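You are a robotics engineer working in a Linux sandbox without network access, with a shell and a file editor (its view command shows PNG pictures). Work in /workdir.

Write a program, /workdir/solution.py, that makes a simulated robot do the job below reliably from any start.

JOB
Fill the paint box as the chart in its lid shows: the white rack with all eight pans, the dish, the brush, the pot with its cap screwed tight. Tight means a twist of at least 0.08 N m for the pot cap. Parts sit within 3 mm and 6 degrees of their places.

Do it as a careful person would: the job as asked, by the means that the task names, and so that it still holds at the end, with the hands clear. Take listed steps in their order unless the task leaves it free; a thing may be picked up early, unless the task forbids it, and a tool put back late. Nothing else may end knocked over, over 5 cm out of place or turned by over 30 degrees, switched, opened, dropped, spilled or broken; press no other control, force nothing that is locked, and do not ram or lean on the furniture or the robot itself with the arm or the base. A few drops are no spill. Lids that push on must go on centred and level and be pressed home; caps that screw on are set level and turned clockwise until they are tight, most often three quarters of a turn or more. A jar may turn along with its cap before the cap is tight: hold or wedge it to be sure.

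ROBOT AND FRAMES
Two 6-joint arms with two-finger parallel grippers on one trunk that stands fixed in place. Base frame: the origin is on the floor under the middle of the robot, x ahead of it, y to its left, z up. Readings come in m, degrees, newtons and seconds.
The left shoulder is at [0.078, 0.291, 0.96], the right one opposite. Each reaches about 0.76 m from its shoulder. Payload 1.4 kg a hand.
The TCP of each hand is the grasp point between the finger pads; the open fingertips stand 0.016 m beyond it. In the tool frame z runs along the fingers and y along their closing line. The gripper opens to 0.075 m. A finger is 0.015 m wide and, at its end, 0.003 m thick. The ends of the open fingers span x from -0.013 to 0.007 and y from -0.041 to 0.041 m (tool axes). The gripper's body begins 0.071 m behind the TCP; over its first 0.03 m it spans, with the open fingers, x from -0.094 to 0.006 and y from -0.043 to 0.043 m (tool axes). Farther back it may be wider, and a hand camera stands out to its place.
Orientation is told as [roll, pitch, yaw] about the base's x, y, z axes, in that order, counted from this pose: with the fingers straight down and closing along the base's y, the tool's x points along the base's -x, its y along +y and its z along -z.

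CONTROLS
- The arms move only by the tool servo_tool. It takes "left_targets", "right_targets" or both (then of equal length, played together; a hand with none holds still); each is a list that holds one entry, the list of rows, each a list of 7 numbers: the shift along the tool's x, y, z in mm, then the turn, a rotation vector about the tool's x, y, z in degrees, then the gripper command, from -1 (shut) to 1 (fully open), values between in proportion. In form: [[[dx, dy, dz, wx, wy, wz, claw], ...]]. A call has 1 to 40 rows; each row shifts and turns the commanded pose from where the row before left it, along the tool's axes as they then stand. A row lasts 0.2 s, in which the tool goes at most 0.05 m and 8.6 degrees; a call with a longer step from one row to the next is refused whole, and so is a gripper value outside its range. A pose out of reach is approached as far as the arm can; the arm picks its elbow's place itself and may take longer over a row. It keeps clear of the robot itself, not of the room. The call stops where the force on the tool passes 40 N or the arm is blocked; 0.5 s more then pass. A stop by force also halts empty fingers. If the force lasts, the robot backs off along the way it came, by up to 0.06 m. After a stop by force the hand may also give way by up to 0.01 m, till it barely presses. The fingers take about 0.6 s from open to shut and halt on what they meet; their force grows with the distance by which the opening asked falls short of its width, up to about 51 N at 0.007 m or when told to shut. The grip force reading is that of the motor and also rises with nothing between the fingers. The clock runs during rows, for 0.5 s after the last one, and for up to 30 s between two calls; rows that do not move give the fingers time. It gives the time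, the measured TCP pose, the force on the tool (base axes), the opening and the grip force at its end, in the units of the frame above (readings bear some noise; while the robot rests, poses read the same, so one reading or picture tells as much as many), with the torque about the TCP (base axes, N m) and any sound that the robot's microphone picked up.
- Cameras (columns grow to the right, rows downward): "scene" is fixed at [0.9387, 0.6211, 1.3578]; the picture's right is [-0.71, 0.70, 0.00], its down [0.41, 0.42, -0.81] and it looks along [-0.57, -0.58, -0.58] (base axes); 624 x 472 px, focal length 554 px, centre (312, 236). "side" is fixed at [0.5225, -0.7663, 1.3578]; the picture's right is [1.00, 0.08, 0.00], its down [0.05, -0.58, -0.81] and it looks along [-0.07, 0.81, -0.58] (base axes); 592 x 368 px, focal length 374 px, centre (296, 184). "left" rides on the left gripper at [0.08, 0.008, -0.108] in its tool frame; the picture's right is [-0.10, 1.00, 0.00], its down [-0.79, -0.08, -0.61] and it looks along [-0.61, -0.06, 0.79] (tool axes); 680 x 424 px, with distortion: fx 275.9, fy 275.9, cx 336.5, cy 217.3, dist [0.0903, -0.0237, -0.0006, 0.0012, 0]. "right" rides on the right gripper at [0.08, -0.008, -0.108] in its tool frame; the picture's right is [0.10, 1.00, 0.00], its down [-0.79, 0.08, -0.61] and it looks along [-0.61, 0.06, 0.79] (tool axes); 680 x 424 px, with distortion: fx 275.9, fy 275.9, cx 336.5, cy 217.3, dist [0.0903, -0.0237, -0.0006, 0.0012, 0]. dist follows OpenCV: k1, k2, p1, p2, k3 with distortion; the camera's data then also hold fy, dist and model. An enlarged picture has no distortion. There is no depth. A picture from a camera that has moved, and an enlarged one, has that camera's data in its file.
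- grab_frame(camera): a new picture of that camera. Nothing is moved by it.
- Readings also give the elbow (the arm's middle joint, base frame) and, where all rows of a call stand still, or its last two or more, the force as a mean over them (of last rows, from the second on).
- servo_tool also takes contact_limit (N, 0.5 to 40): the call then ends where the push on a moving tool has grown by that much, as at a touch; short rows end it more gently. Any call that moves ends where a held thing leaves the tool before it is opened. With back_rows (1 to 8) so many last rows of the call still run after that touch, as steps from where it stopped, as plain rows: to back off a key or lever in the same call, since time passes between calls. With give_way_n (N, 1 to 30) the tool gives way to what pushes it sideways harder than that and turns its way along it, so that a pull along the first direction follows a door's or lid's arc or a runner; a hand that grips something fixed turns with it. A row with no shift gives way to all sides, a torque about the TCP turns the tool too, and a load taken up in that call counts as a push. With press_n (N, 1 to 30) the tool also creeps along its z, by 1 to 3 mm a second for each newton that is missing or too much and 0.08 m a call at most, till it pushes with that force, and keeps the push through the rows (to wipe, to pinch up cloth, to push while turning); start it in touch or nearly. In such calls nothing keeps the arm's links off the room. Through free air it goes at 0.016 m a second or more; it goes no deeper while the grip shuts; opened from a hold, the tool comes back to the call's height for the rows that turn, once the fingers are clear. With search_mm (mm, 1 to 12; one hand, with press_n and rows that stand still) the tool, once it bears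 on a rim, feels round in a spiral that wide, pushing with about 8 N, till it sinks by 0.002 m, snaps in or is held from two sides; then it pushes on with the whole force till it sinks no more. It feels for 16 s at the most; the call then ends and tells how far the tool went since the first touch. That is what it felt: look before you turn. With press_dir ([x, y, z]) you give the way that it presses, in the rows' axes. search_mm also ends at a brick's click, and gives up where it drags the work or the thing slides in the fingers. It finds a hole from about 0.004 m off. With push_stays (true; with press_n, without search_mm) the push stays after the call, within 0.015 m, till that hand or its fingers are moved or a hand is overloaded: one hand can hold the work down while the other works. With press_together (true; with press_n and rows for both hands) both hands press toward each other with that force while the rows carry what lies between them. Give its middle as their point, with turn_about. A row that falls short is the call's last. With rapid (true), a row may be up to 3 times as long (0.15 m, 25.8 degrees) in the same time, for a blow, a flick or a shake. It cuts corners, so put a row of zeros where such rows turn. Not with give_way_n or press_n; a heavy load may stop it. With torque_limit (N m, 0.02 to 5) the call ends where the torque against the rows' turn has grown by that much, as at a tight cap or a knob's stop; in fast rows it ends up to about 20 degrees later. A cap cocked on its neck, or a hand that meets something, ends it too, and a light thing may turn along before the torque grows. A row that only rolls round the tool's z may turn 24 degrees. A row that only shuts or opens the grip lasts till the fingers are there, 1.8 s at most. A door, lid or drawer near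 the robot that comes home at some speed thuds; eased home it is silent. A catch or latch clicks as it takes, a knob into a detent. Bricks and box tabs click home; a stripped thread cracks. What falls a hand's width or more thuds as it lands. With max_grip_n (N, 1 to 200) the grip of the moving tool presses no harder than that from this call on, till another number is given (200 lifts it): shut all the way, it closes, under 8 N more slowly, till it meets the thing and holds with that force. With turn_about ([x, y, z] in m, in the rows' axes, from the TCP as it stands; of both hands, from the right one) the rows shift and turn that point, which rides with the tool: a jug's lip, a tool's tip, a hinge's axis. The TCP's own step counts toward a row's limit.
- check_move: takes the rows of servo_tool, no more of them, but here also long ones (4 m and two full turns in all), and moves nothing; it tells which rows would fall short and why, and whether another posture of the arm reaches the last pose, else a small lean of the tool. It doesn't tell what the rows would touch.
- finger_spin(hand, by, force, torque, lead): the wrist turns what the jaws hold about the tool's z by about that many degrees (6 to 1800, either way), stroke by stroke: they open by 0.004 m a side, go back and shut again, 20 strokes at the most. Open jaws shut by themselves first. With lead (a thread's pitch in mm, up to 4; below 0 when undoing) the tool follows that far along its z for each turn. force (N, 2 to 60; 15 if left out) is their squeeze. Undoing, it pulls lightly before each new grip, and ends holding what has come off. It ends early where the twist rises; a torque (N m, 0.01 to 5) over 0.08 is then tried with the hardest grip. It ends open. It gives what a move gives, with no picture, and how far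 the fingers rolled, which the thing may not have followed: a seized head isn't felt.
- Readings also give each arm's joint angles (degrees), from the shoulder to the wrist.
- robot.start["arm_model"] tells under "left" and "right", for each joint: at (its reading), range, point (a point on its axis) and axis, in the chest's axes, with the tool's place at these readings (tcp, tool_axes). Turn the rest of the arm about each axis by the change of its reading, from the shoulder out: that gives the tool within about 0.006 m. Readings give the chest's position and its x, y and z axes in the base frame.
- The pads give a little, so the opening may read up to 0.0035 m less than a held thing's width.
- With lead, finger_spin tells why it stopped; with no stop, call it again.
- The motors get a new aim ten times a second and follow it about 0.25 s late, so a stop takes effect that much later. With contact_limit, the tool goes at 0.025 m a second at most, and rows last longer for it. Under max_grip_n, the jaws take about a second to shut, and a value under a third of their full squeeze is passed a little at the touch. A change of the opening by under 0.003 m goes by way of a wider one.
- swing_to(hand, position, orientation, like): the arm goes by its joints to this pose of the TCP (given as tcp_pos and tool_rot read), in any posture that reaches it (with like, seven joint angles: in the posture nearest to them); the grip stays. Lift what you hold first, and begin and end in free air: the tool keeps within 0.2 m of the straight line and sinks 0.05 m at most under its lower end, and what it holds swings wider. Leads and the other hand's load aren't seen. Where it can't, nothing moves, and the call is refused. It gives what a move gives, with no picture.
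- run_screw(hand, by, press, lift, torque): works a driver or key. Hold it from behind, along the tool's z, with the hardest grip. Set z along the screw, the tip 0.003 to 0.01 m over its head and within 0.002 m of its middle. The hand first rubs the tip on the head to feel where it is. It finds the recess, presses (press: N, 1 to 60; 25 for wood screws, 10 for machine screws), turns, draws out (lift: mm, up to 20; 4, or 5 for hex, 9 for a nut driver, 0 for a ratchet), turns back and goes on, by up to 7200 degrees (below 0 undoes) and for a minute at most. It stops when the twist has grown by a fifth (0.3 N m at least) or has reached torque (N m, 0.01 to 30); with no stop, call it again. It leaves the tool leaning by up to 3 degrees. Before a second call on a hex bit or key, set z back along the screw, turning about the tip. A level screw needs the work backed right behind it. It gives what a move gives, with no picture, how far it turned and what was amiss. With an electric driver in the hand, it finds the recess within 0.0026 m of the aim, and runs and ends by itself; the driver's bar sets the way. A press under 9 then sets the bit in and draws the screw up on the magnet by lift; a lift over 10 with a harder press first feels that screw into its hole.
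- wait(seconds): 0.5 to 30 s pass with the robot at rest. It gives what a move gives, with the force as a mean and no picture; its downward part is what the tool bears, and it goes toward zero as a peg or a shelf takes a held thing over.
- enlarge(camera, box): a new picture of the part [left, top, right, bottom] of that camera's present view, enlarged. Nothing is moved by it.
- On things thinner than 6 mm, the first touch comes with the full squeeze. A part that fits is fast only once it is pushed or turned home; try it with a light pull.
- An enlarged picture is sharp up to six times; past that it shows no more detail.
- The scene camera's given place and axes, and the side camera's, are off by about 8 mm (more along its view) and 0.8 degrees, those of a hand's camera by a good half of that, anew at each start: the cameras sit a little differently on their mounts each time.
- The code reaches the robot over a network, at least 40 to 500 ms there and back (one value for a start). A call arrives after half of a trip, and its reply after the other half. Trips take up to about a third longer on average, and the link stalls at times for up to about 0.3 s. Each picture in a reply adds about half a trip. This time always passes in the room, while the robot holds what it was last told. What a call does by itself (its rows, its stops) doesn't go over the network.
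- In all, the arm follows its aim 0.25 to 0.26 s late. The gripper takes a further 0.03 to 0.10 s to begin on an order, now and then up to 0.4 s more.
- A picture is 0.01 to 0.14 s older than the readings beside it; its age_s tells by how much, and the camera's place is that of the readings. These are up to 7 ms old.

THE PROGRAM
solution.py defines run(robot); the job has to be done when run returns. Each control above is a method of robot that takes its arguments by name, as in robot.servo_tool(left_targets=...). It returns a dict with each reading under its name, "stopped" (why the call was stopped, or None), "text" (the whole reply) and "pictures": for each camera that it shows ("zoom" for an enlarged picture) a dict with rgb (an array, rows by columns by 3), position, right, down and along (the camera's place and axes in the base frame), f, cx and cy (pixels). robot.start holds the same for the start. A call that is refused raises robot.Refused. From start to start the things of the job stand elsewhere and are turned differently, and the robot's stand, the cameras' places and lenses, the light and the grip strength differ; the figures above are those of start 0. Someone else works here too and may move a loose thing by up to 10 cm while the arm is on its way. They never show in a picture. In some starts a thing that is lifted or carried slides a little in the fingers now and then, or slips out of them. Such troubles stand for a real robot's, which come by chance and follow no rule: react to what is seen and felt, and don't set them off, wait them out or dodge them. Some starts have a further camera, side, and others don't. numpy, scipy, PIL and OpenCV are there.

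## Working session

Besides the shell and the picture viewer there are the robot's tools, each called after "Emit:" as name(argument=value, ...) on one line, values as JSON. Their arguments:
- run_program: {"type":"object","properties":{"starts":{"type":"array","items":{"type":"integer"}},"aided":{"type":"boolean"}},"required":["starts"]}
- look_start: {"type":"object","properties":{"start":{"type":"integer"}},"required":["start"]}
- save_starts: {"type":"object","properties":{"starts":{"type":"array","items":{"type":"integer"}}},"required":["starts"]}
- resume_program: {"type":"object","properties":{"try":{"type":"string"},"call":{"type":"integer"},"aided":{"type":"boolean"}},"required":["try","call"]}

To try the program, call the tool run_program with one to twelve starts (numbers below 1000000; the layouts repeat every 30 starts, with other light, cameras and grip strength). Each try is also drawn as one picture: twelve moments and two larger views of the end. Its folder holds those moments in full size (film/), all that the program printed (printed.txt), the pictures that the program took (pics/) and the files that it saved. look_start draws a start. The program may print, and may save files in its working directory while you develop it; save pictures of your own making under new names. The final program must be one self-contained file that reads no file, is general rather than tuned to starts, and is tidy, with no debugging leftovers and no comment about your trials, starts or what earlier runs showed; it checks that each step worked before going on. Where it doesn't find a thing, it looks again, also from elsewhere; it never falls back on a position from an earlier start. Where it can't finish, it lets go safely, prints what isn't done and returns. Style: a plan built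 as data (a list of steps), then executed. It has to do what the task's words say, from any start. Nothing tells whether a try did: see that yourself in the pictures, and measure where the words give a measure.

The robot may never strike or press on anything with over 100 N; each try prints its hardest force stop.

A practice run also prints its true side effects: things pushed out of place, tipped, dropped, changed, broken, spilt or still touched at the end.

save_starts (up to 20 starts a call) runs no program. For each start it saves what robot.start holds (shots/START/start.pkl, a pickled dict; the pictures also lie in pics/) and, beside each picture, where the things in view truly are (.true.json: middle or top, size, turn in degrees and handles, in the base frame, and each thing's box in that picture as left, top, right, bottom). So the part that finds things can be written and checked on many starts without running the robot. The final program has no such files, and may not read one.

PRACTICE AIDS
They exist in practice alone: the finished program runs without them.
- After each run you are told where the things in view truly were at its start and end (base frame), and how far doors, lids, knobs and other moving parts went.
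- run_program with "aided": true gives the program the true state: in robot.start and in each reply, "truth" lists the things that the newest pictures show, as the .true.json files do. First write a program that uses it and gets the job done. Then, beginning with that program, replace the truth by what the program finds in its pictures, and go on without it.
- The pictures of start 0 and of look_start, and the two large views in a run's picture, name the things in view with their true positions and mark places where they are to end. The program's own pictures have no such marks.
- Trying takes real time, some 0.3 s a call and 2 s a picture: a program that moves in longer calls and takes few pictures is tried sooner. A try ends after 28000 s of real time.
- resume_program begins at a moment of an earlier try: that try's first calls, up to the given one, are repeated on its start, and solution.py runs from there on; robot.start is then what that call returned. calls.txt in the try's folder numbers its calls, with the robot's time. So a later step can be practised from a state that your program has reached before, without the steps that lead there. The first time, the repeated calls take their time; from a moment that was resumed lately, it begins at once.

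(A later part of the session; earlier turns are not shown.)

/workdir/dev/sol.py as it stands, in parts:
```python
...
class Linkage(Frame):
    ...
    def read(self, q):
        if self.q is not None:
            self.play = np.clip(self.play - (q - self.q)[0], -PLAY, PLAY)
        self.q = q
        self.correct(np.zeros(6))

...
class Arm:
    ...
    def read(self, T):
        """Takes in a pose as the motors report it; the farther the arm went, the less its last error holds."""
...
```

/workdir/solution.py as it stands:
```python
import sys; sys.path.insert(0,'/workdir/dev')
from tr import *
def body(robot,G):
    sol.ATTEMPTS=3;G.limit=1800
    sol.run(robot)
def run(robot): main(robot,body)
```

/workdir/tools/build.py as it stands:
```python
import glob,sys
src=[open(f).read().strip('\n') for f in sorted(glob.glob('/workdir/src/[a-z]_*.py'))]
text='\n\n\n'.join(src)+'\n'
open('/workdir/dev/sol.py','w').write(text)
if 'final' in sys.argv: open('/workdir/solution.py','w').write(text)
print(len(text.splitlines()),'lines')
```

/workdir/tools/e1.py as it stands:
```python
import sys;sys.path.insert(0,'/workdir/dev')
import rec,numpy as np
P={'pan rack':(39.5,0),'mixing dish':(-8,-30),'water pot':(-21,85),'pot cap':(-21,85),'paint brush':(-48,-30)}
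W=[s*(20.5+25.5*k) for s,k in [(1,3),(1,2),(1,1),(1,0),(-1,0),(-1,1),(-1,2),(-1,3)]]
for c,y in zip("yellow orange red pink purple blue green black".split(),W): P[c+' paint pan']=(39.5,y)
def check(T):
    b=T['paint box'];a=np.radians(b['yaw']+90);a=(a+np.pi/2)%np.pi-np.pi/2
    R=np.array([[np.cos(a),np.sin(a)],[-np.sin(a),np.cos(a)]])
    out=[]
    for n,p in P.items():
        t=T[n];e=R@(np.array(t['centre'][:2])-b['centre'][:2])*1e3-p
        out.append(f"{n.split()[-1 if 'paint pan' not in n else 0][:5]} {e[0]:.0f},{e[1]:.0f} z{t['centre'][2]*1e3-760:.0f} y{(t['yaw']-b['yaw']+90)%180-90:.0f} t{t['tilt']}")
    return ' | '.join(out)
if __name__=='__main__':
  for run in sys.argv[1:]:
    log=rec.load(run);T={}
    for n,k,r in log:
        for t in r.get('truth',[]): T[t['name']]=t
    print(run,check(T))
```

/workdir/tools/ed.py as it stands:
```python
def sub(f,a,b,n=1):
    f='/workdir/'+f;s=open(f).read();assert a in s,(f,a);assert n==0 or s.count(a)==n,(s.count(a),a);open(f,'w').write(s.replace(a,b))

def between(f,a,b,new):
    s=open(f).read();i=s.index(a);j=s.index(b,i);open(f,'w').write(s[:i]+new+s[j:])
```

```bash
cd /workdir && sed -n 2010,2425p dev/sol.py
```

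```text
    def clasp(self, move, turn, squeeze):
        move.arm.settle(move.part.pose @ turn @ move.hold, PAD, (1, 1, 0.8, 2, 2, 2.5))
        move.arm.grip(0, max_grip_n=squeeze)
        self.check_hold(move)

    @staticmethod
    def holds(move):
        return -4.5 < move.arm.width / MM - move.grip.width < 2.5

    def check_hold(self, move):
        if not self.holds(move):
            raise Trouble(f"the {move.part.name} is not held")

    def take(self, move):
        self.close_in(move)
        self.clasp(move, move.pick.turn, move.part.handling.squeeze)

    def lift(self, move):
        part, arm = move.part, move.arm
        part.local, part.seat = part.local @ move.pick.turn, None
        part.attach(arm.tool)
        part.loosen(np.diag([0.5 * MM, 3 * MM, 0.4 * MM, 3 * DEG, 1 * DEG, 4 * DEG]) ** 2)
        part.expect(arm.tool, inverse(move.hold), (50, 0.5, 50, 1, 50, 1))
        if part.name != "box":
            arm.load = part.handling.weight
            self.rise(arm, move.pick.away)
            self.check_hold(move)

    def release(self, move, share):
        """Opens the fingers by a share of the grip's gap, and farther if they come to rest on something."""
        arm = move.arm
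        arm.load = 0.0
        arm.grip((move.grip.width + 2 * max(1.5, share * move.grip.gap)) * MM)
        if arm.width > arm.opening + 0.7 * MM:
            arm.grip(arm.width + 6 * MM)

    def set_down(self, move):
        """Brings the held part to its spot on the table; the box is dragged there."""
        part, arm = move.part, move.arm

        def goal(height):
            return self.holding(move, shift(z=height) @ move.spot @ move.place.turn)

        if part.name == "box":
            before = part.pose
            arm.drag(goal(0))
            self.box_dragged += offset(part.pose, before)
        else:
            self.travel(arm, shift(*move.place.away * 0.8 * HOVER) @ goal(0))
            self.check_hold(move)
            self.world.observe(self.world.view(arm.hand, part.corners(0.01)), part, SLID)
            arm.glide(goal(6 * MM))
            arm.glide(goal(-2 * MM), 0.5 * DEG)
            arm.press(2, part.local[:3, 3])
            if abs(part.pose[2, 3] - move.spot[2, 3]) > 6 * MM:
                raise Trouble(f"the {part.name} does not come to rest on the table")
        self.release(move, 0.6)
        part.rest()
        self.rise(arm, move.place.away)
        self.review(self.world.view(arm.hand))

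    def rake(self, move):
        """Presses the shut fingertips on a part's far edge and draws it to its spot."""
        part, arm, hold = move.part, move.arm, move.pick.turn @ move.hold
        self.close_in(move, 7 * MM)
        arm.settle(shift(z=6 * MM) @ part.pose @ hold, PAD, (1.5, 1.5, 2, 3, 3, 3))
        way = offset(move.spot, part.pose)[:3]
        for shares in ([0], [0.17, 0.33, 0.5], [0.67, 0.83, 1]):
            postures = [arm.posture(shift(*way * share) @ part.pose @ hold) for share in shares]
            arm.follow([q + arm.strain(-3 * UP, PAD) for q in postures], 0.7 * DEG)
        arm.glide(shift(*way + HOVER * UP) @ part.pose @ hold)
        part.reset(shift(*way) @ part.pose, MOVED)
        self.review(self.world.view(arm.hand))

    def hand_over(self, move, taking):
        """Holds a part up for the other hand, which takes it by its top and stands it on the table."""
        part, arm = move.part, taking.arm
        self.travel(move.arm, move.spot @ move.hold)
        self.check_hold(move)
        arm.opening = (taking.grip.width + 2 * taking.grip.gap) * MM
        self.travel(arm, shift(*taking.pick.away * HOVER) @ part.pose @ taking.pick.turn @ taking.hold)
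        self.seen_between_fingers(taking)
        try:
            self.take(taking)
        except Trouble:
            self.release(taking, 1)
            self.rise(arm, taking.pick.away)
            raise
        self.release(move, 1)
        with self.making(taking):
            self.lift(taking)
        self.recover(taking)

    # ---- seating

    def carry(self, step, move):
        """Brings the held part over its seat, wherever that is by now, and gives the move as it then stands."""
        part, arm, home = move.part, move.arm, self.parts[step.home]
        for _ in range(3):
            expected = home.pose
            self.travel(arm, shift(*move.place.away * HOVER) @ home.pose @ step.seat @ move.place.turn @ inverse(part.local))
            self.check_hold(move)
            self.review(self.world.view(arm.hand), [home.home or home])
            if home.known and stays(home.pose, expected):
                return move
            self.find(home)
            self.make_way_for(arm)
            places = places_of(self.world, part, step, self.grudges, [(arm, move.grasp)])
            if not places:
                break
            move = move._replace(place=places[arm, move.grasp])
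        raise Trouble(f"the {home.name} has moved away")

    def insert(self, step, move):
        """Lands the held part on its seat, again and again until it is seen to be in; at last, well below the rim will do."""
        part, arm, home, seat = move.part, move.arm, self.parts[step.home], step.seat @ move.place.turn
        x, y = part.shape.high[:2] / MM
        tolerance = np.array([0.7, 0.7, 2, *np.minimum(np.array([1.2 / y, 1 / x, 0.7 / max(x, y)]) / DEG, 2)])
        on_rim = shift(z=step.rim) @ seat, (99, 99, 0.6, 99, 99, 99)

        def goal(height, away=UP):
            return self.holding(move, shift(*away * height) @ home.pose @ seat)

        for attempt in range(8):
            off, hop = part.against(home, seat)[0], step.rim + 4 * MM
            if self.at_neck(part):
                hop = max(hop, off[2] + 2 * MM)
            elif off[2] > step.rim + 3 * MM or np.abs(off[3:]).max() > 10 * DEG:
                if attempt:
                    self.rise(arm, move.place.away)
                    self.sight(move, home, seat)
                    arm.glide(goal(HOVER, move.place.away))
                self.sight(move, home, seat)
                arm.settle(goal(0.9 * HOVER, move.place.away), part.local[:3, 3], tolerance * [2, 2, 4, 2, 2, 2])
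            arm.glide(goal(hop))
            self.sight(move, home, seat)
            arm.settle(goal(hop), part.local[:3, 3], tolerance)
            arm.glide(goal(-MM), 0.5 * DEG)
            arm.press(step.push + arm.load, part.local[:3, 3])
            part.loosen(spread(0.3, 0.3, 1.5, 1.5))
            home.loosen(spread(0.7, 0, 0, 0.4))
            arm.tool.loosen(spread(0.4, 0.4, 0.2, 0.2))
            self.sight(move, home, seat)
            if step.screwed and part.surprise(home, *on_rim) < 3:
                part.expect(home, *on_rim)
            if part.surprise(home, seat, (0.5, 0.5, 0.5 + 0.02 * attempt * step.rim / MM, *2 * tolerance[3:])) < 3:
                return part.reset(seat, spread(0.3, 0.3, 0.5, 0.6), home)
            if part.small and not step.screwed and part.surprise(home, *on_rim) < 2.5:
                part.expect(home, *on_rim)
        raise Trouble(f"the {part.name} does not go in")

    def leave(self, move, seat):
        """Lets go of a seated part, widely if there is room for that."""
        part, arm = move.part, move.arm
        body = arm.body(arm.q, (move.grip.width + 2 * move.grip.gap) * MM)
        obstacles = self.world.obstacles(part, *self.world.riders(part))
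        roomy = all(clearance(body + [*move.place.away * HOVER * share, 0], obstacles) > 0.7 for share in (0, 0.3, 1))
        self.release(move, 1 if roomy else 0)
        self.back_off(move, seat)

    def back_off(self, move, seat):
        move.part.reset(seat, spread(0.3, 0.3, 0.5, 0.6), move.part.home)
        move.part.seat = seat
        self.rise(move.arm, move.place.away)
        self.check_seats(self.world.view(move.arm.hand), [move.part])

    def seems_seated(self, view, part, seat):
        """Whether a view shows a part on a seat; a part that is hidden gets the benefit of the doubt."""
        self.world.observe(view, part.home, MOVED if part.home.parent is None else None)
        part.reset(seat, spread(0.5, 0.5, 0.7, 0.7), part.home)
        fit = self.world.observe(view, part, UNSEATED)
        part.found = fit.shown < 0.5 or fit.quality > (GOOD_FIT if fit.colours > 0.4 else 0.7)
        return part.found and part.surprise(part.home, seat, (0.8, 0.8, 0.8, 2, 2, 2)) < 3

    def check_seats(self, view, parts):
        """Takes back the seat of each part that a view shows to be off it, also when enlarged."""
        for part in parts:
            if not (self.seems_seated(view, part, part.seat)
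                    or self.seems_seated(self.world.view(view.name, part.corners(0.03)), part, part.seat)):
                part.seat = None

    # ---- screwing

    def arc(self, move, start, angles):
        """The postures in which the hand has followed the cap's thread clockwise from a pose."""
        middle = move.part.pose[:3, 3]
        postures = [move.arm.posture(shift(*middle - UP * PITCH * a / (2 * np.pi)) @ pose(Rz(-a)) @ shift(*-middle) @ start) for a in angles]
        if min(map(room, postures)) < -0.5:
            raise Trouble(f"the {move.arm.hand} arm cannot turn the {move.part.name}")
        return postures

    def stroke(self, move, usual):
        """Turns the hand clockwise round the cap as far as it can. Gives the twists felt, and whether the cap held firm."""
        arm, start, twists, firm = move.arm, move.arm.tool.pose, [], False
        postures = self.arc(move, start, np.arange(0, move.place.sweep + DEG, NOTCH / 2))
        lean_in = arm.strain(-2 * UP * self.holds(move), apply(inverse(start), move.part.pose[:3, 3]))
        aims = [q + arm.trail(q) * np.tanh((q - last) / (0.3 * DEG)) + lean_in for last, q in zip(postures, postures[1:])]
        while 2 * len(twists) < len(aims) and not firm:
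            twists.append(arm.send(aims[2 * len(twists):][:2])[f"{arm.hand}_torque"][2])
            firm = usual is not None and twists[-1] - usual[len(twists) - 1] > TIGHT
        arm.send([arm.q + TWITCH, arm.q])
        return twists, firm

    def wind(self, step, move, usual):
        """Makes one stroke, lets go, turns back and looks how far the cap has come."""
        part, (twists, firm) = move.part, self.stroke(move, usual)
        turned = min(len(twists) * NOTCH, move.place.sweep)
        depth = self.depth(step) + self.holds(move) * PITCH * (turned - firm * NOTCH) / (2 * np.pi)
        self.release(move, 0.8)
        part.reset(shift(z=-min(depth, THREAD_DEPTH)) @ step.seat @ move.place.turn, spread(0.3, 1, 0.7, 0.1), self.parts[step.home])
        back = np.linspace(turned, 0, int(turned / (15 * DEG)) + 2)
        move.arm.follow(self.arc(move, shift(*move.place.away * LIFT) @ part.pose @ move.hold, back))
        if not self.seen_between_fingers(move):
            raise Trouble(f"the {part.name} is not between the fingers")
        return twists, firm

    def screw(self, step, move):
        """Turns the cap stroke by stroke, until it is down and has held firm twice in a row.

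        A first stroke with open fingers shows what twist the joints take by themselves. If the cap is
        down and still turns freely, the pads are slipping on it and have to squeeze harder.
        """
        felt, firm_strokes, squeeze = [self.wind(step, move, None)[0]], 0, TURNING_SQUEEZE
        for _ in range(round(1200 * DEG / move.place.sweep) + 4):
            down = self.depth(step) > 0.8 * THREAD_DEPTH
            self.clasp(move, np.eye(4), squeeze)
            twists, firm = self.wind(step, move, np.median(felt[:5], axis=0))
            firm_strokes = firm_strokes + 1 if firm else 0
            if firm_strokes > 1 and self.depth(step) > 0.7 * THREAD_DEPTH:
                return self.back_off(move, shift(z=-THREAD_DEPTH) @ step.seat @ move.place.turn)
            if not firm and down:
                squeeze = min(squeeze + 3, 2 * TURNING_SQUEEZE)
            elif not firm:
                felt.append(twists)
        raise Trouble(f"the {move.part.name} does not get tight")

    def depth(self, step):
        """How far a cap has gone down its thread."""
        return step.seat[2, 3] - self.parts[step.part].local[2, 3]

    def on_thread(self, step):
        part, home = self.parts[step.part], self.parts[step.home]
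        return (step.screwed and part.home is home and np.linalg.norm(part.local[:2, 3]) < 2 * MM
                and self.depth(step) > -MM and part.local[2, 2] > np.cos(5 * DEG))

    def screw_on(self, step):
        """Takes a cap that is on its thread with the grasp that turns it best, and screws it tight."""
        part = self.parts[step.part]
        part.local = shift(z=-self.depth(step)) @ step.seat
        places = places_of(self.world, part, step, self.grudges)
        move = best_move(part, places, places)
        if move is None:
            raise Trouble(f"no grasp can turn the {part.name}")
        with self.making(move), self.grudges.blaming("place", move):
            if self.approach(move):
                self.close_in(move, LIFT)
                self.screw(step, move)

    # ---- the steps

    def put(self, step):
        """Carries out a step, with whatever moves have to come first."""
        part, home = self.parts[step.part], self.parts[step.home]
        for _ in range(9):
            self.find(part, home)
            if self.done(step):
                return
            if self.on_thread(step):
                self.screw_on(step)
            else:
                self.make(choose_move(self.world, part, step, self.grudges), step)
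        raise Trouble(f"the {part.name} does not get nearer to its place")

    def make(self, move, step=None):
        """Takes a part and brings it to a spot on the table, or to the seat of a step."""
        with self.making(move):
            with self.grudges.blaming("pick", move):
                if not self.approach(move) or move.spot is None and not self.parts[step.home].known:
                    return
                if move.grip is RAKE:
                    return self.rake(move)
                self.take(move)
                self.lift(move)
                if move.taking:
                    return self.hand_over(move, move.taking)
            if move.spot is not None:
                return self.set_down(move)
            move = self.carry(step, move)
            with self.grudges.blaming("place", move):
                self.insert(step, move)
                if not step.screwed:
                    return self.leave(move, step.seat @ move.place.turn)
                self.wind(step, move, None)
                self.rise(move.arm, move.place.away)

    @contextlib.contextmanager
    def making(self, move):
        try:
            yield
        except Exception:
            self.recover(move)
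            raise

    def put_aside(self, move):
        """Sets a held part down on a free spot of the table; a pinched one on the face that is turned away from the hand."""
        part, arm = move.part, move.arm
        face = part.lying(face_for(UP if move.grip.headings else -move.hold[:3, 2]))
        self.make_way_for(arm)
        self.rise(arm)
        for T in (T @ face for T in itertools.islice(free_spots(self.world, part, part.pose[:3, 3]), 250)):
            places = stances(self.world, part, T, part.handling.turns, 0.6, [(arm, move.grasp)])
            if places:
                return self.set_down(move._replace(place=places[arm, move.grasp], spot=T))

    def lower(self, move):
        """Brings a held part straight down onto whatever is under it."""
        part, arm = move.part, move.arm
        obstacles = self.world.obstacles(part, *self.world.riders(part))
        points = np.vstack([np.pad(apply(part.pose, part.skin), ((0, 0), (0, 1)), constant_values=MM), arm.body(arm.q, arm.width)])
        drop = next(drop for drop in itertools.count(0, 2 * MM) if clearance(points - [0, 0, drop + 2 * MM, 0], obstacles) < 0.5)
        arm.glide(shift(z=-drop) @ arm.tool.pose)

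    def recover(self, move):
        """Leaves the hand empty and clear of the work after a move has failed. Its part has to be found anew."""
        part, arm = move.part, move.arm
        for put_down in [self.lower] if self.at_neck(part) else [self.put_aside, self.lower]:
            with contextlib.suppress(Trouble):
                if part.held and self.holds(move) and part.name != "box":
                    put_down(move)
        with contextlib.suppress(Trouble):
            if arm.opening == 0:
                self.release(move, 1)
        if part.held:
            part.rest()
        part.found, part.seat, part.upset = False, None, True
        with contextlib.suppress(Trouble):
            if arm.tool.pose[2, 3] < TABLE + 0.07:
                self.rise(arm)
            self.review(self.world.view(arm.hand))

    def done(self, step):
        part = self.parts[step.part]
        return part.seat is not None and part.found

    def next_step(self):
        """The first step that is still open; among the pans, one that has failed lets the others go first."""
        waiting = [step for step in self.plan if not self.done(step) and self.failures[step.part] < ATTEMPTS]
        alike = [step for step in waiting if step.home == waiting[0].home == "rack"] or waiting[:1]
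        return min(alike, key=lambda step: self.failures[step.part] // 2, default=None)

    def work_through(self):
        """Goes through the plan. A failure may have unseated what the part goes into; a second one calls for a fresh look at the table."""
        while step := self.next_step():
            attempt(self.put, step)
            if not self.done(step):
                self.failures[step.part] += 1
                if self.failures[step.part] == 2:
                    self.survey(lambda: True, 6)
                if self.parts[step.home].seat is not None:
                    self.inspect()

    def put_box_back(self):
        """Drags the box back if it has been dragged far."""
        box = self.parts["box"]
        for _ in range(3):
            if slide_length(self.box_dragged) > 0.03:
                self.find(box)
                spots = [nudge(box.pose, -share * self.box_dragged * [1, 1, 0, 0, 0, 1]) for share in (0.85, 0.7)]
                if move := move_to_spot(self.world, box, picks_of(self.world, box, self.grudges), spots, None):
                    attempt(self.make, move)

    def inspect(self):
        """Looks at everything that has been seated once more, from both sides."""
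        for arm in self.arms.values():
            with contextlib.suppress(Trouble):
                self.make_way_for(arm)
                arm.opening = FULL_WIDTH
                middle = self.parts["box"].pose[:3, 3]
                self.station(arm, (middle[0] - 0.06, SIDE[arm.hand] * middle[1] + 0.06, 0.93, -10, 25))
                view = self.world.view(arm.hand)
                self.review(view, [self.parts["box"]])
                self.check_seats(view, [self.parts[step.part] for step in self.plan if self.done(step) and self.parts[step.part].known])

    def withdraw(self):
        for arm in self.arms.values():
            attempt(self.station, arm, PARKED)

    def carry_out(self):
        self.get_bearings()
        if not self.world.chart():
            raise Trouble("the chart in the lid is not to be seen")
        self.plan = make_plan(self.world.chart())
        for _ in range(3):
            self.work_through()
            attempt(self.put_box_back)
            self.inspect()
            if all(map(self.done, self.plan)):
                return
            self.failures.clear()
            self.searches.clear()


def attempt(action, *arguments):
    try:
        action(*arguments)
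    except Exception as trouble:
        print(f"Trouble: {trouble}.")


def run(robot):
    job = Job(robot)
    attempt(job.carry_out)
    job.withdraw()
    missing = [step.part for step in job.plan or make_plan(PAINTS) if not job.done(step)]
    print("Not done: " + ", ".join(missing) if missing else "The box is filled and the cap is tight.")
```

```bash
cd /workdir && python tools/build.py final && python -c "
import ast;ast.parse(open('solution.py').read())" && grep -n "open(\|pickle\|truth\|import " solution.py && cp solution.py dev/final036.py
```

```text
2425 lines
8:import contextlib
9:import functools
10:import heapq
11:import itertools
12:from collections import Counter, namedtuple
14:import cv2
15:import numpy as np
16:from scipy.optimize import linear_sum_assignment
17:from scipy.spatial import ConvexHull
18:from scipy.spatial.transform import Rotation
```

Emit:
run_program(starts=[20,21,22,23,24,25,26,27,28,29], aided=false)

```text
start 20: the program ran to its end; ended at 950 s after 489 calls; force stops 0; side effects: none; picture: runs/036_start20/film.png
truly, at the start (base frame, m): paint box middle [0.434, 0.035, 0.773], turned -85.0 degrees; pan rack middle [0.487, 0.31, 0.774], turned -91.0 degrees; yellow paint pan middle [0.412, 0.255, 0.768], turned -171.0 degrees; orange paint pan middle [0.361, 0.282, 0.768], turned 46.0 degrees; red paint pan middle [0.538, 0.327, 0.768], turned 177.0 degrees; pink paint pan middle [0.371, 0.212, 0.768], turned 177.0 degrees; purple paint pan middle [0.395, 0.338, 0.768], turned -149.0 degrees; blue paint pan middle [0.416, 0.395, 0.768], turned -134.0 degrees; green paint pan middle [0.347, 0.39, 0.768], turned -158.0 degrees; black paint pan middle [0.316, 0.004, 0.768], turned 152.0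 degrees; mixing dish middle [0.611, -0.175, 0.768], turned -99.0 degrees; water pot middle [0.46, -0.147, 0.774], turned -164.0 degrees; paint brush middle [0.371, -0.207, 0.766], turned -101.0 degrees; pot cap middle [0.437, -0.288, 0.766], turned 9.0 degrees; paint box lid middle [0.546, 0.044, 0.836], turned to 110.0 degrees (shut 0.0, open 110.0); folded glasses middle [0.578, 0.22, 0.781], turned -86.0 degrees
truly, at the end (base frame, m): paint box middle [0.434, 0.035, 0.773], turned -85.0 degrees; pan rack middle [0.473, 0.038, 0.782], turned -85.0 degrees; yellow paint pan middle [0.465, 0.134, 0.78], turned -85.0 degrees; orange paint pan middle [0.467, 0.109, 0.78], turned 95.0 degrees; red paint pan middle [0.469, 0.084, 0.78], turned 95.0 degrees; pink paint pan middle [0.471, 0.058, 0.78], turned -85.0 degrees; purple paint pan middle [0.475, 0.017, 0.78], turned 95.0 degrees; blue paint pan middle [0.477, -0.008, 0.78], turned -85.0 degrees; green paint pan middle [0.479, -0.033, 0.78], turned -85.0 degrees; black paint pan middle [0.481, -0.059, 0.78], turned -85.0 degrees; mixing dish middle [0.429, 0.004, 0.776], turned -85.0 degrees; water pot middle [0.406, 0.118, 0.782], turned -86.0 degrees; paint brush middle [0.389, 0.001, 0.782], turned -85.0 degrees; pot cap middle [0.406, 0.118, 0.794], turned 103.0 degrees; gold star middle [0.39, -0.39, 0.782], turned -91.0 degrees; cross beam middle [0.36, -0.535, 0.765], turned -86.0 degrees
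truly, parts that move: paint box lid turns from 0 (shut) to 110 (open) degrees: 110 at the start, 110 to 110 on the way, 110 at the end
The box is filled and the cap is tight.

start 21: the program ran to its end; ended at 1394 s after 708 calls; force stops 0; side effects: none; picture: runs/036_start21/film.png
truly, at the start (base frame, m): paint box middle [0.55, -0.062, 0.773], turned -88.0 degrees; pan rack middle [0.6, 0.237, 0.774], turned -89.0 degrees; yellow paint pan middle [0.431, 0.005, 0.768], turned -139.0 degrees; orange paint pan middle [0.461, 0.255, 0.768], turned -157.0 degrees; red paint pan middle [0.46, 0.107, 0.768], turned -75.0 degrees; pink paint pan middle [0.408, 0.095, 0.768], turned -20.0 degrees; purple paint pan middle [0.519, 0.217, 0.768], turned 78.0 degrees; blue paint pan middle [0.454, 0.322, 0.768], turned -42.0 degrees; green paint pan middle [0.427, 0.183, 0.768], turned -171.0 degrees; black paint pan middle [0.535, 0.146, 0.768], turned -71.0 degrees; mixing dish middle [0.556, -0.305, 0.768], turned 73.0 degrees; water pot middle [0.432, -0.098, 0.774], turned -52.0 degrees; paint brush middle [0.485, -0.351, 0.766], turned -88.0 degrees; pot cap middle [0.686, -0.259, 0.766], turned 118.0 degrees; paint box lid middle [0.662, -0.058, 0.836], turned to 110.0 degrees (shut 0.0, open 110.0); folded glasses middle [0.678, 0.12, 0.781], turned -86.0 degrees
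truly, at the end (base frame, m): paint box middle [0.55, -0.062, 0.773], turned -88.0 degrees; pan rack middle [0.589, -0.061, 0.782], turned -88.0 degrees; yellow paint pan middle [0.586, 0.036, 0.78], turned 92.0 degrees; orange paint pan middle [0.587, 0.01, 0.78], turned -88.0 degrees; red paint pan middle [0.588, -0.015, 0.78], turned -88.0 degrees; pink paint pan middle [0.589, -0.04, 0.78], turned -88.0 degrees; purple paint pan middle [0.59, -0.081, 0.78], turned 92.0 degrees; blue paint pan middle [0.591, -0.107, 0.78], turned -88.0 degrees; green paint pan middle [0.592, -0.133, 0.78], turned 92.0 degrees; black paint pan middle [0.593, -0.158, 0.78], turned -88.0 degrees; mixing dish middle [0.543, -0.092, 0.776], turned 92.0 degrees; water pot middle [0.526, 0.022, 0.782], turned 2.0 degrees; paint brush middle [0.503, -0.094, 0.782], turned -88.0 degrees; pot cap middle [0.526, 0.022, 0.794], turned -174.0 degrees; gold star middle [0.49, -0.49, 0.782], turned -91.0 degrees; cross beam middle [0.46, -0.635, 0.765], turned -86.0 degrees
truly, parts that move: paint box lid turns from 0 (shut) to 110 (open) degrees: 110 at the start, 110 to 110 on the way, 110 at the end
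Trouble: the right arm was stopped: stopped in row 9 (right hand): the held thing left the tool; the commanded pose is now the measured one.
Trouble: the pot does not go in.
The box is filled and the cap is tight.

start 22: the program ran to its end; ended at 995 s after 557 calls; force stops 0; side effects: none; picture: runs/036_start22/film.png
truly, at the start (base frame, m): paint box middle [0.595, -0.03, 0.773], turned -90.0 degrees; pan rack middle [0.603, 0.289, 0.774], turned -99.0 degrees; yellow paint pan middle [0.478, 0.07, 0.768], turned -59.0 degrees; orange paint pan middle [0.527, 0.352, 0.768], turned 91.0 degrees; red paint pan middle [0.51, 0.177, 0.768], turned 30.0 degrees; pink paint pan middle [0.451, -0.053, 0.768], turned 23.0 degrees; purple paint pan middle [0.513, 0.258, 0.768], turned -111.0 degrees; blue paint pan middle [0.508, 0.308, 0.768], turned 117.0 degrees; green paint pan middle [0.523, 0.132, 0.768], turned 85.0 degrees; black paint pan middle [0.491, 0.016, 0.768], turned -103.0 degrees; mixing dish middle [0.739, -0.289, 0.768], turned 146.0 degrees; water pot middle [0.654, -0.193, 0.774], turned -104.0 degrees; paint brush middle [0.479, -0.283, 0.766], turned -104.0 degrees; pot cap middle [0.565, -0.224, 0.766], turned 20.0 degrees; gold star middle [0.54, -0.44, 0.782], turned -91.0 degrees; cross beam middle [0.51, -0.585, 0.765], turned -86.0 degrees
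truly, at the end (base frame, m): paint box middle [0.595, -0.03, 0.773], turned -90.0 degrees; pan rack middle [0.635, -0.03, 0.782], turned -90.0 degrees; yellow paint pan middle [0.635, 0.067, 0.78], turned -90.0 degrees; orange paint pan middle [0.635, 0.042, 0.78], turned 90.0 degrees; red paint pan middle [0.635, 0.016, 0.78], turned 90.0 degrees; pink paint pan middle [0.635, -0.009, 0.78], turned 90.0 degrees; purple paint pan middle [0.635, -0.05, 0.78], turned -90.0 degrees; blue paint pan middle [0.635, -0.076, 0.78], turned 90.0 degrees; green paint pan middle [0.635, -0.102, 0.78], turned 90.0 degrees; black paint pan middle [0.635, -0.127, 0.78], turned -90.0 degrees; mixing dish middle [0.587, -0.06, 0.776], turned -90.0 degrees; water pot middle [0.574, 0.055, 0.782], turned -91.0 degrees; paint brush middle [0.547, -0.06, 0.782], turned -90.0 degrees; pot cap middle [0.574, 0.055, 0.794], turned 48.0 degrees; gold star middle [0.54, -0.44, 0.782], turned -91.0 degrees; cross beam middle [0.51, -0.585, 0.765], turned -86.0 degrees
truly, parts that move: paint box lid turns from 0 (shut) to 110 (open) degrees: 110 at the start, 110 to 110 on the way, 110 at the end
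The box is filled and the cap is tight.

start 23: the program ran to its end; ended at 1180 s after 563 calls; force stops 0; side effects: none; picture: runs/036_start23/film.png
truly, at the start (base frame, m): paint box middle [0.526, -0.108, 0.773], turned -82.0 degrees; pan rack middle [0.545, 0.245, 0.774], turned -93.0 degrees; yellow paint pan middle [0.406, -0.109, 0.768], turned 53.0 degrees; orange paint pan middle [0.475, 0.137, 0.768], turned 149.0 degrees; red paint pan middle [0.413, 0.162, 0.768], turned 37.0 degrees; pink paint pan middle [0.416, 0.248, 0.768], turned -109.0 degrees; purple paint pan middle [0.461, 0.265, 0.768], turned -170.0 degrees; blue paint pan middle [0.373, 0.32, 0.768], turned -16.0 degrees; green paint pan middle [0.405, -0.045, 0.768], turned -117.0 degrees; black paint pan middle [0.458, 0.32, 0.768], turned 27.0 degrees; mixing dish middle [0.699, -0.292, 0.768], turned -158.0 degrees; water pot middle [0.474, -0.337, 0.774], turned 138.0 degrees; paint brush middle [0.407, -0.255, 0.766], turned -90.0 degrees; pot cap middle [0.35, -0.165, 0.766], turned -17.0 degrees; gold star middle [0.44, -0.49, 0.782], turned -91.0 degrees; cross beam middle [0.41, -0.635, 0.765], turned -86.0 degrees
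truly, at the end (base frame, m): paint box middle [0.526, -0.108, 0.773], turned -82.0 degrees; pan rack middle [0.565, -0.102, 0.782], turned -82.0 degrees; yellow paint pan middle [0.551, -0.006, 0.78], turned 98.0 degrees; orange paint pan middle [0.554, -0.032, 0.78], turned 98.0 degrees; red paint pan middle [0.558, -0.057, 0.78], turned 98.0 degrees; pink paint pan middle [0.562, -0.082, 0.78], turned 98.0 degrees; purple paint pan middle [0.568, -0.123, 0.78], turned 98.0 degrees; blue paint pan middle [0.572, -0.148, 0.78], turned -82.0 degrees; green paint pan middle [0.575, -0.173, 0.78], turned -82.0 degrees; black paint pan middle [0.579, -0.198, 0.78], turned 98.0 degrees; mixing dish middle [0.522, -0.138, 0.776], turned -82.0 degrees; water pot middle [0.493, -0.027, 0.782], turned -173.0 degrees; paint brush middle [0.482, -0.144, 0.782], turned -82.0 degrees; pot cap middle [0.493, -0.027, 0.794], turned 51.0 degrees; gold star middle [0.44, -0.49, 0.782], turned -91.0 degrees; cross beam middle [0.41, -0.635, 0.765], turned -86.0 degrees
truly, parts that move: paint box lid turns from 0 (shut) to 110 (open) degrees: 110 at the start, 110 to 110 on the way, 110 at the end
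The box is filled and the cap is tight.

start 24: the program ran to its end; ended at 1206 s after 589 calls; force stops 0; side effects: none; picture: runs/036_start24/film.png
truly, at the start (base frame, m): paint box middle [0.55, -0.182, 0.773], turned -93.0 degrees; pan rack middle [0.588, 0.093, 0.774], turned -93.0 degrees; yellow paint pan middle [0.44, 0.02, 0.768], turned -128.0 degrees; orange paint pan middle [0.437, -0.053, 0.768], turned -168.0 degrees; red paint pan middle [0.527, 0.145, 0.768], turned 159.0 degrees; pink paint pan middle [0.461, 0.073, 0.768], turned 156.0 degrees; purple paint pan middle [0.508, 0.202, 0.768], turned 123.0 degrees; blue paint pan middle [0.469, 0.142, 0.768], turned 103.0 degrees; green paint pan middle [0.523, 0.073, 0.768], turned -158.0 degrees; black paint pan middle [0.529, 0.023, 0.768], turned 117.0 degrees; mixing dish middle [0.732, -0.399, 0.768], turned -113.0 degrees; water pot middle [0.421, -0.142, 0.774], turned 6.0 degrees; paint brush middle [0.567, -0.424, 0.766], turned -110.0 degrees; pot cap middle [0.422, -0.258, 0.766], turned -49.0 degrees; paint box lid middle [0.662, -0.187, 0.836], turned to 110.0 degrees (shut 0.0, open 110.0)
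truly, at the end (base frame, m): paint box middle [0.55, -0.182, 0.773], turned -93.0 degrees; pan rack middle [0.589, -0.184, 0.782], turned -93.0 degrees; yellow paint pan middle [0.594, -0.087, 0.78], turned -93.0 degrees; orange paint pan middle [0.593, -0.112, 0.78], turned -93.0 degrees; red paint pan middle [0.591, -0.138, 0.78], turned 87.0 degrees; pink paint pan middle [0.59, -0.163, 0.78], turned -93.0 degrees; purple paint pan middle [0.588, -0.204, 0.78], turned 87.0 degrees; blue paint pan middle [0.587, -0.23, 0.78], turned 87.0 degrees; green paint pan middle [0.586, -0.255, 0.78], turned -93.0 degrees; black paint pan middle [0.585, -0.281, 0.78], turned 87.0 degrees; mixing dish middle [0.54, -0.212, 0.776], turned -93.0 degrees; water pot middle [0.533, -0.096, 0.782], turned -3.0 degrees; paint brush middle [0.567, -0.424, 0.766], turned -110.0 degrees; pot cap middle [0.533, -0.096, 0.794], turned 26.0 degrees; gold star middle [0.49, -0.59, 0.782], turned -91.0 degrees; cross beam middle [0.46, -0.735, 0.765], turned -86.0 degrees
truly, parts that move: paint box lid turns from 0 (shut) to 110 (open) degrees: 110 at the start, 110 to 110 on the way, 110 at the end
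Trouble: no way to bring the brush to its place.
Trouble: no way to bring the brush to its place.
Trouble: no way to bring the brush to its place.
Trouble: no way to bring the brush to its place.
Trouble: no way to bring the brush to its place.
Trouble: no way to bring the brush to its place.
Trouble: no way to bring the brush to its place.
Trouble: no way to bring the brush to its place.
Trouble: no way to bring the brush to its place.
Trouble: no way to bring the brush to its place.
Trouble: no way to bring the brush to its place.
Trouble: no way to bring the brush to its place.
Trouble: no way to bring the brush to its place.
Trouble: no way to bring the brush to its place.
Trouble: no way to bring the brush to its place.
Trouble: no way to bring the brush to its place.
Trouble: no way to bring the brush to its place.
Trouble: no way to bring the brush to its place.
Not done: brush

start 25: the program ran to its end; ended at 1377 s after 598 calls; force stops 0; side effects: none; picture: runs/036_start25/film.png
truly, at the start (base frame, m): paint box middle [0.54, -0.135, 0.773], turned -92.0 degrees; pan rack middle [0.603, 0.279, 0.774], turned 87.0 degrees; yellow paint pan middle [0.408, -0.163, 0.768], turned -132.0 degrees; orange paint pan middle [0.502, 0.235, 0.768], turned 171.0 degrees; red paint pan middle [0.596, 0.08, 0.768], turned 33.0 degrees; pink paint pan middle [0.506, 0.157, 0.768], turned -67.0 degrees; purple paint pan middle [0.453, 0.145, 0.768], turned 123.0 degrees; blue paint pan middle [0.678, -0.041, 0.768], turned -35.0 degrees; green paint pan middle [0.469, 0.088, 0.768], turned -173.0 degrees; black paint pan middle [0.407, 0.198, 0.768], turned -172.0 degrees; mixing dish middle [0.597, -0.371, 0.768], turned -80.0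 degrees; water pot middle [0.688, -0.346, 0.774], turned -112.0 degrees; paint brush middle [0.427, -0.284, 0.766], turned -85.0 degrees; pot cap middle [0.484, -0.365, 0.766], turned -4.0 degrees; paint box lid middle [0.653, -0.138, 0.836], turned to 110.0 degrees (shut 0.0, open 110.0); folded glasses middle [0.678, 0.07, 0.781], turned -86.0 degrees
truly, at the end (base frame, m): paint box middle [0.54, -0.135, 0.773], turned -92.0 degrees; pan rack middle [0.579, -0.136, 0.782], turned 88.0 degrees; yellow paint pan middle [0.582, -0.039, 0.78], turned -92.0 degrees; orange paint pan middle [0.581, -0.065, 0.78], turned -92.0 degrees; red paint pan middle [0.581, -0.09, 0.78], turned 88.0 degrees; pink paint pan middle [0.58, -0.116, 0.78], turned -92.0 degrees; purple paint pan middle [0.579, -0.157, 0.78], turned 88.0 degrees; blue paint pan middle [0.678, -0.041, 0.768], turned -35.0 degrees; green paint pan middle [0.577, -0.208, 0.78], turned -92.0 degrees; black paint pan middle [0.577, -0.233, 0.78], turned -92.0 degrees; mixing dish middle [0.531, -0.165, 0.776], turned -92.0 degrees; water pot middle [0.522, -0.049, 0.782], turned -92.0 degrees; paint brush middle [0.491, -0.163, 0.782], turned -92.0 degrees; pot cap middle [0.522, -0.049, 0.794], turned 68.0 degrees; gold star middle [0.49, -0.54, 0.782], turned -91.0 degrees; cross beam middle [0.46, -0.685, 0.765], turned -86.0 degrees
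truly, parts that move: paint box lid turns from 0 (shut) to 110 (open) degrees: 110 at the start, 110 to 110 on the way, 110 at the end
Trouble: no way to bring the blue to its place.
Trouble: no way to bring the blue to its place.
Trouble: no way to bring the blue to its place.
Trouble: no way to bring the blue to its place.
Trouble: no way to bring the blue to its place.
Trouble: no way to bring the blue to its place.
Trouble: no way to bring the blue to its place.
Trouble: no way to bring the blue to its place.
Trouble: no way to bring the blue to its place.
Trouble: no way to bring the blue to its place.
Trouble: no way to bring the blue to its place.
Trouble: no way to bring the blue to its place.
Trouble: no way to bring the blue to its place.
Trouble: no way to bring the blue to its place.
Trouble: no way to bring the blue to its place.
Trouble: no way to bring the blue to its place.
Trouble: no way to bring the blue to its place.
Trouble: no way to bring the blue to its place.
Not done: blue

start 26: the program ran to its end; ended at 1006 s after 483 calls; force stops 0; side effects: none; picture: runs/036_start26/film.png
truly, at the start (base frame, m): paint box middle [0.489, -0.028, 0.773], turned -90.0 degrees; pan rack middle [0.542, 0.251, 0.774], turned -83.0 degrees; yellow paint pan middle [0.34, 0.076, 0.768], turned 13.0 degrees; orange paint pan middle [0.604, 0.347, 0.768], turned 1.0 degrees; red paint pan middle [0.363, 0.252, 0.768], turned -79.0 degrees; pink paint pan middle [0.462, 0.14, 0.768], turned 59.0 degrees; purple paint pan middle [0.475, 0.284, 0.768], turned -146.0 degrees; blue paint pan middle [0.451, 0.21, 0.768], turned 144.0 degrees; green paint pan middle [0.382, 0.013, 0.768], turned -125.0 degrees; black paint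 pan middle [0.373, -0.064, 0.768], turned -25.0 degrees; mixing dish middle [0.522, -0.253, 0.768], turned -115.0 degrees; water pot middle [0.633, -0.296, 0.774], turned -156.0 degrees; paint brush middle [0.41, -0.304, 0.766], turned -99.0 degrees; pot cap middle [0.665, -0.211, 0.766], turned -32.0 degrees; gold star middle [0.44, -0.44, 0.782], turned -91.0 degrees; cross beam middle [0.41, -0.585, 0.765], turned -86.0 degrees
truly, at the end (base frame, m): paint box middle [0.489, -0.028, 0.773], turned -90.0 degrees; pan rack middle [0.528, -0.028, 0.782], turned -90.0 degrees; yellow paint pan middle [0.528, 0.069, 0.78], turned 90.0 degrees; orange paint pan middle [0.528, 0.043, 0.78], turned -90.0 degrees; red paint pan middle [0.528, 0.018, 0.78], turned -90.0 degrees; pink paint pan middle [0.528, -0.007, 0.78], turned -90.0 degrees; purple paint pan middle [0.528, -0.049, 0.78], turned 90.0 degrees; blue paint pan middle [0.528, -0.074, 0.78], turned 90.0 degrees; green paint pan middle [0.528, -0.1, 0.78], turned -90.0 degrees; black paint pan middle [0.528, -0.125, 0.78], turned 90.0 degrees; mixing dish middle [0.481, -0.058, 0.776], turned -90.0 degrees; water pot middle [0.467, 0.057, 0.782], turned 179.0 degrees; paint brush middle [0.441, -0.059, 0.782], turned -90.0 degrees; pot cap middle [0.467, 0.057, 0.794], turned 44.0 degrees; gold star middle [0.44, -0.44, 0.782], turned -91.0 degrees; cross beam middle [0.41, -0.585, 0.765], turned -86.0 degrees
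truly, parts that move: paint box lid turns from 0 (shut) to 110 (open) degrees: 110 at the start, 110 to 110 on the way, 110 at the end
The box is filled and the cap is tight.

start 27: the program ran to its end; ended at 915 s after 492 calls; force stops 0; side effects: none; picture: runs/036_start27/film.png
truly, at the start (base frame, m): paint box middle [0.443, -0.167, 0.773], turned -86.0 degrees; pan rack middle [0.481, 0.137, 0.774], turned -93.0 degrees; yellow paint pan middle [0.37, 0.029, 0.768], turned -166.0 degrees; orange paint pan middle [0.338, 0.121, 0.768], turned 120.0 degrees; red paint pan middle [0.348, 0.196, 0.768], turned 36.0 degrees; pink paint pan middle [0.319, -0.004, 0.768], turned 114.0 degrees; purple paint pan middle [0.422, 0.184, 0.768], turned -130.0 degrees; blue paint pan middle [0.419, 0.063, 0.768], turned -28.0 degrees; green paint pan middle [0.328, -0.224, 0.768], turned -61.0 degrees; black paint pan middle [0.314, -0.063, 0.768], turned -22.0 degrees; mixing dish middle [0.609, -0.468, 0.768], turned -4.0 degrees; water pot middle [0.631, -0.374, 0.774], turned 1.0 degrees; paint brush middle [0.32, -0.418, 0.766], turned -97.0 degrees; pot cap middle [0.309, -0.283, 0.766], turned 130.0 degrees; paint box lid middle [0.556, -0.16, 0.836], turned to 110.0 degrees (shut 0.0, open 110.0); folded glasses middle [0.578, 0.02, 0.781], turned -86.0 degrees
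truly, at the end (base frame, m): paint box middle [0.444, -0.167, 0.773], turned -86.0 degrees; pan rack middle [0.483, -0.165, 0.782], turned -86.0 degrees; yellow paint pan middle [0.477, -0.067, 0.78], turned -86.0 degrees; orange paint pan middle [0.478, -0.093, 0.78], turned 94.0 degrees; red paint pan middle [0.48, -0.119, 0.78], turned 94.0 degrees; pink paint pan middle [0.481, -0.144, 0.78], turned 94.0 degrees; purple paint pan middle [0.484, -0.185, 0.78], turned 94.0 degrees; blue paint pan middle [0.486, -0.211, 0.78], turned -86.0 degrees; green paint pan middle [0.487, -0.236, 0.78], turned -86.0 degrees; black paint pan middle [0.489, -0.261, 0.78], turned -86.0 degrees; mixing dish middle [0.438, -0.198, 0.776], turned 94.0 degrees; water pot middle [0.417, -0.084, 0.782], turned 3.0 degrees; paint brush middle [0.398, -0.2, 0.782], turned -86.0 degrees; pot cap middle [0.417, -0.084, 0.794], turned -166.0 degrees; gold star middle [0.39, -0.59, 0.782], turned -91.0 degrees; turntable middle [0.51, -0.595, 0.858], turned -87.0 degrees
truly, parts that move: paint box lid turns from 0 (shut) to 110 (open) degrees: 110 at the start, 110 to 110 on the way, 110 at the end
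The box is filled and the cap is tight.

start 28: the program ran to its end; ended at 1398 s after 639 calls; force stops 0; side effects: reading glasses was pushed out of place; picture: runs/036_start28/film.png
truly, at the start (base frame, m): paint box middle [0.545, -0.13, 0.773], turned -90.0 degrees; pan rack middle [0.572, 0.157, 0.774], turned -94.0 degrees; yellow paint pan middle [0.511, 0.041, 0.768], turned 6.0 degrees; orange paint pan middle [0.508, 0.198, 0.768], turned -163.0 degrees; red paint pan middle [0.508, 0.279, 0.768], turned -113.0 degrees; pink paint pan middle [0.4, 0.191, 0.768], turned -69.0 degrees; purple paint pan middle [0.44, 0.279, 0.768], turned 116.0 degrees; blue paint pan middle [0.417, -0.159, 0.768], turned 43.0 degrees; green paint pan middle [0.432, 0.235, 0.768], turned -90.0 degrees; black paint pan middle [0.746, 0.134, 0.768], turned -110.0 degrees; mixing dish middle [0.678, -0.335, 0.768], turned -126.0 degrees; water pot middle [0.571, -0.324, 0.774], turned -124.0 degrees; paint brush middle [0.45, -0.305, 0.766], turned -89.0 degrees; pot cap middle [0.557, -0.445, 0.766], turned 11.0 degrees; gold star middle [0.49, -0.54, 0.782], turned -91.0 degrees; cross beam middle [0.46, -0.685, 0.765], turned -86.0 degrees
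truly, at the end (base frame, m): paint box middle [0.545, -0.13, 0.773], turned -90.0 degrees; pan rack middle [0.585, -0.13, 0.782], turned -90.0 degrees; yellow paint pan middle [0.585, -0.032, 0.78], turned 90.0 degrees; orange paint pan middle [0.585, -0.058, 0.78], turned -90.0 degrees; red paint pan middle [0.585, -0.084, 0.78], turned 90.0 degrees; pink paint pan middle [0.585, -0.109, 0.78], turned -90.0 degrees; purple paint pan middle [0.585, -0.15, 0.78], turned 90.0 degrees; blue paint pan middle [0.585, -0.176, 0.78], turned 90.0 degrees; green paint pan middle [0.585, -0.201, 0.78], turned -90.0 degrees; black paint pan middle [0.585, -0.227, 0.78], turned -90.0 degrees; mixing dish middle [0.537, -0.16, 0.776], turned -90.0 degrees; water pot middle [0.524, -0.045, 0.782], turned -91.0 degrees; paint brush middle [0.496, -0.159, 0.782], turned -90.0 degrees; pot cap middle [0.524, -0.045, 0.794], turned 101.0 degrees; gold star middle [0.49, -0.54, 0.782], turned -91.0 degrees; cross beam middle [0.46, -0.685, 0.765], turned -86.0 degrees
truly, parts that move: paint box lid turns from 0 (shut) to 110 (open) degrees: 110 at the start, 110 to 110 on the way, 110 at the end
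Trouble: the orange or the rack is not where it should be.
Trouble: no free way for the right arm.
The box is filled and the cap is tight.

start 29: the program ran to its end; ended at 1324 s after 672 calls; force stops 0; side effects: none; picture: runs/036_start29/film.png
truly, at the start (base frame, m): paint box middle [0.589, -0.15, 0.773], turned -88.0 degrees; pan rack middle [0.59, 0.131, 0.774], turned -86.0 degrees; yellow paint pan middle [0.433, 0.099, 0.768], turned -146.0 degrees; orange paint pan middle [0.454, 0.276, 0.768], turned -7.0 degrees; red paint pan middle [0.479, 0.2, 0.768], turned -19.0 degrees; pink paint pan middle [0.465, -0.198, 0.768], turned -163.0 degrees; purple paint pan middle [0.534, 0.201, 0.768], turned -178.0 degrees; blue paint pan middle [0.502, 0.077, 0.768], turned -32.0 degrees; green paint pan middle [0.461, -0.051, 0.768], turned 77.0 degrees; black paint pan middle [0.417, 0.191, 0.768], turned -3.0 degrees; mixing dish middle [0.647, -0.399, 0.768], turned -11.0 degrees; water pot middle [0.519, -0.32, 0.774], turned -76.0 degrees; paint brush middle [0.463, -0.365, 0.766], turned -83.0 degrees; pot cap middle [0.401, -0.266, 0.766], turned 24.0 degrees; paint box lid middle [0.701, -0.146, 0.836], turned to 110.0 degrees (shut 0.0, open 110.0)
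truly, at the end (base frame, m): paint box middle [0.589, -0.151, 0.773], turned -88.0 degrees; pan rack middle [0.629, -0.149, 0.782], turned -88.0 degrees; yellow paint pan middle [0.625, -0.053, 0.78], turned -88.0 degrees; orange paint pan middle [0.626, -0.078, 0.78], turned -88.0 degrees; red paint pan middle [0.627, -0.103, 0.78], turned -88.0 degrees; pink paint pan middle [0.628, -0.129, 0.78], turned -88.0 degrees; purple paint pan middle [0.63, -0.17, 0.78], turned -88.0 degrees; blue paint pan middle [0.63, -0.195, 0.78], turned -88.0 degrees; green paint pan middle [0.631, -0.221, 0.78], turned 92.0 degrees; black paint pan middle [0.632, -0.246, 0.78], turned 92.0 degrees; mixing dish middle [0.582, -0.181, 0.776], turned 92.0 degrees; water pot middle [0.565, -0.066, 0.782], turned -88.0 degrees; paint brush middle [0.542, -0.183, 0.782], turned -88.0 degrees; pot cap middle [0.565, -0.066, 0.794], turned 76.0 degrees; gold star middle [0.49, -0.54, 0.782], turned -91.0 degrees; cross beam middle [0.46, -0.685, 0.765], turned -86.0 degrees
truly, parts that move: paint box lid turns from 0 (shut) to 110 (open) degrees: 110 at the start, 110 to 110 on the way, 110 at the end
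Trouble: the left arm cannot reach there.
The box is filled and the cap is tight.
```

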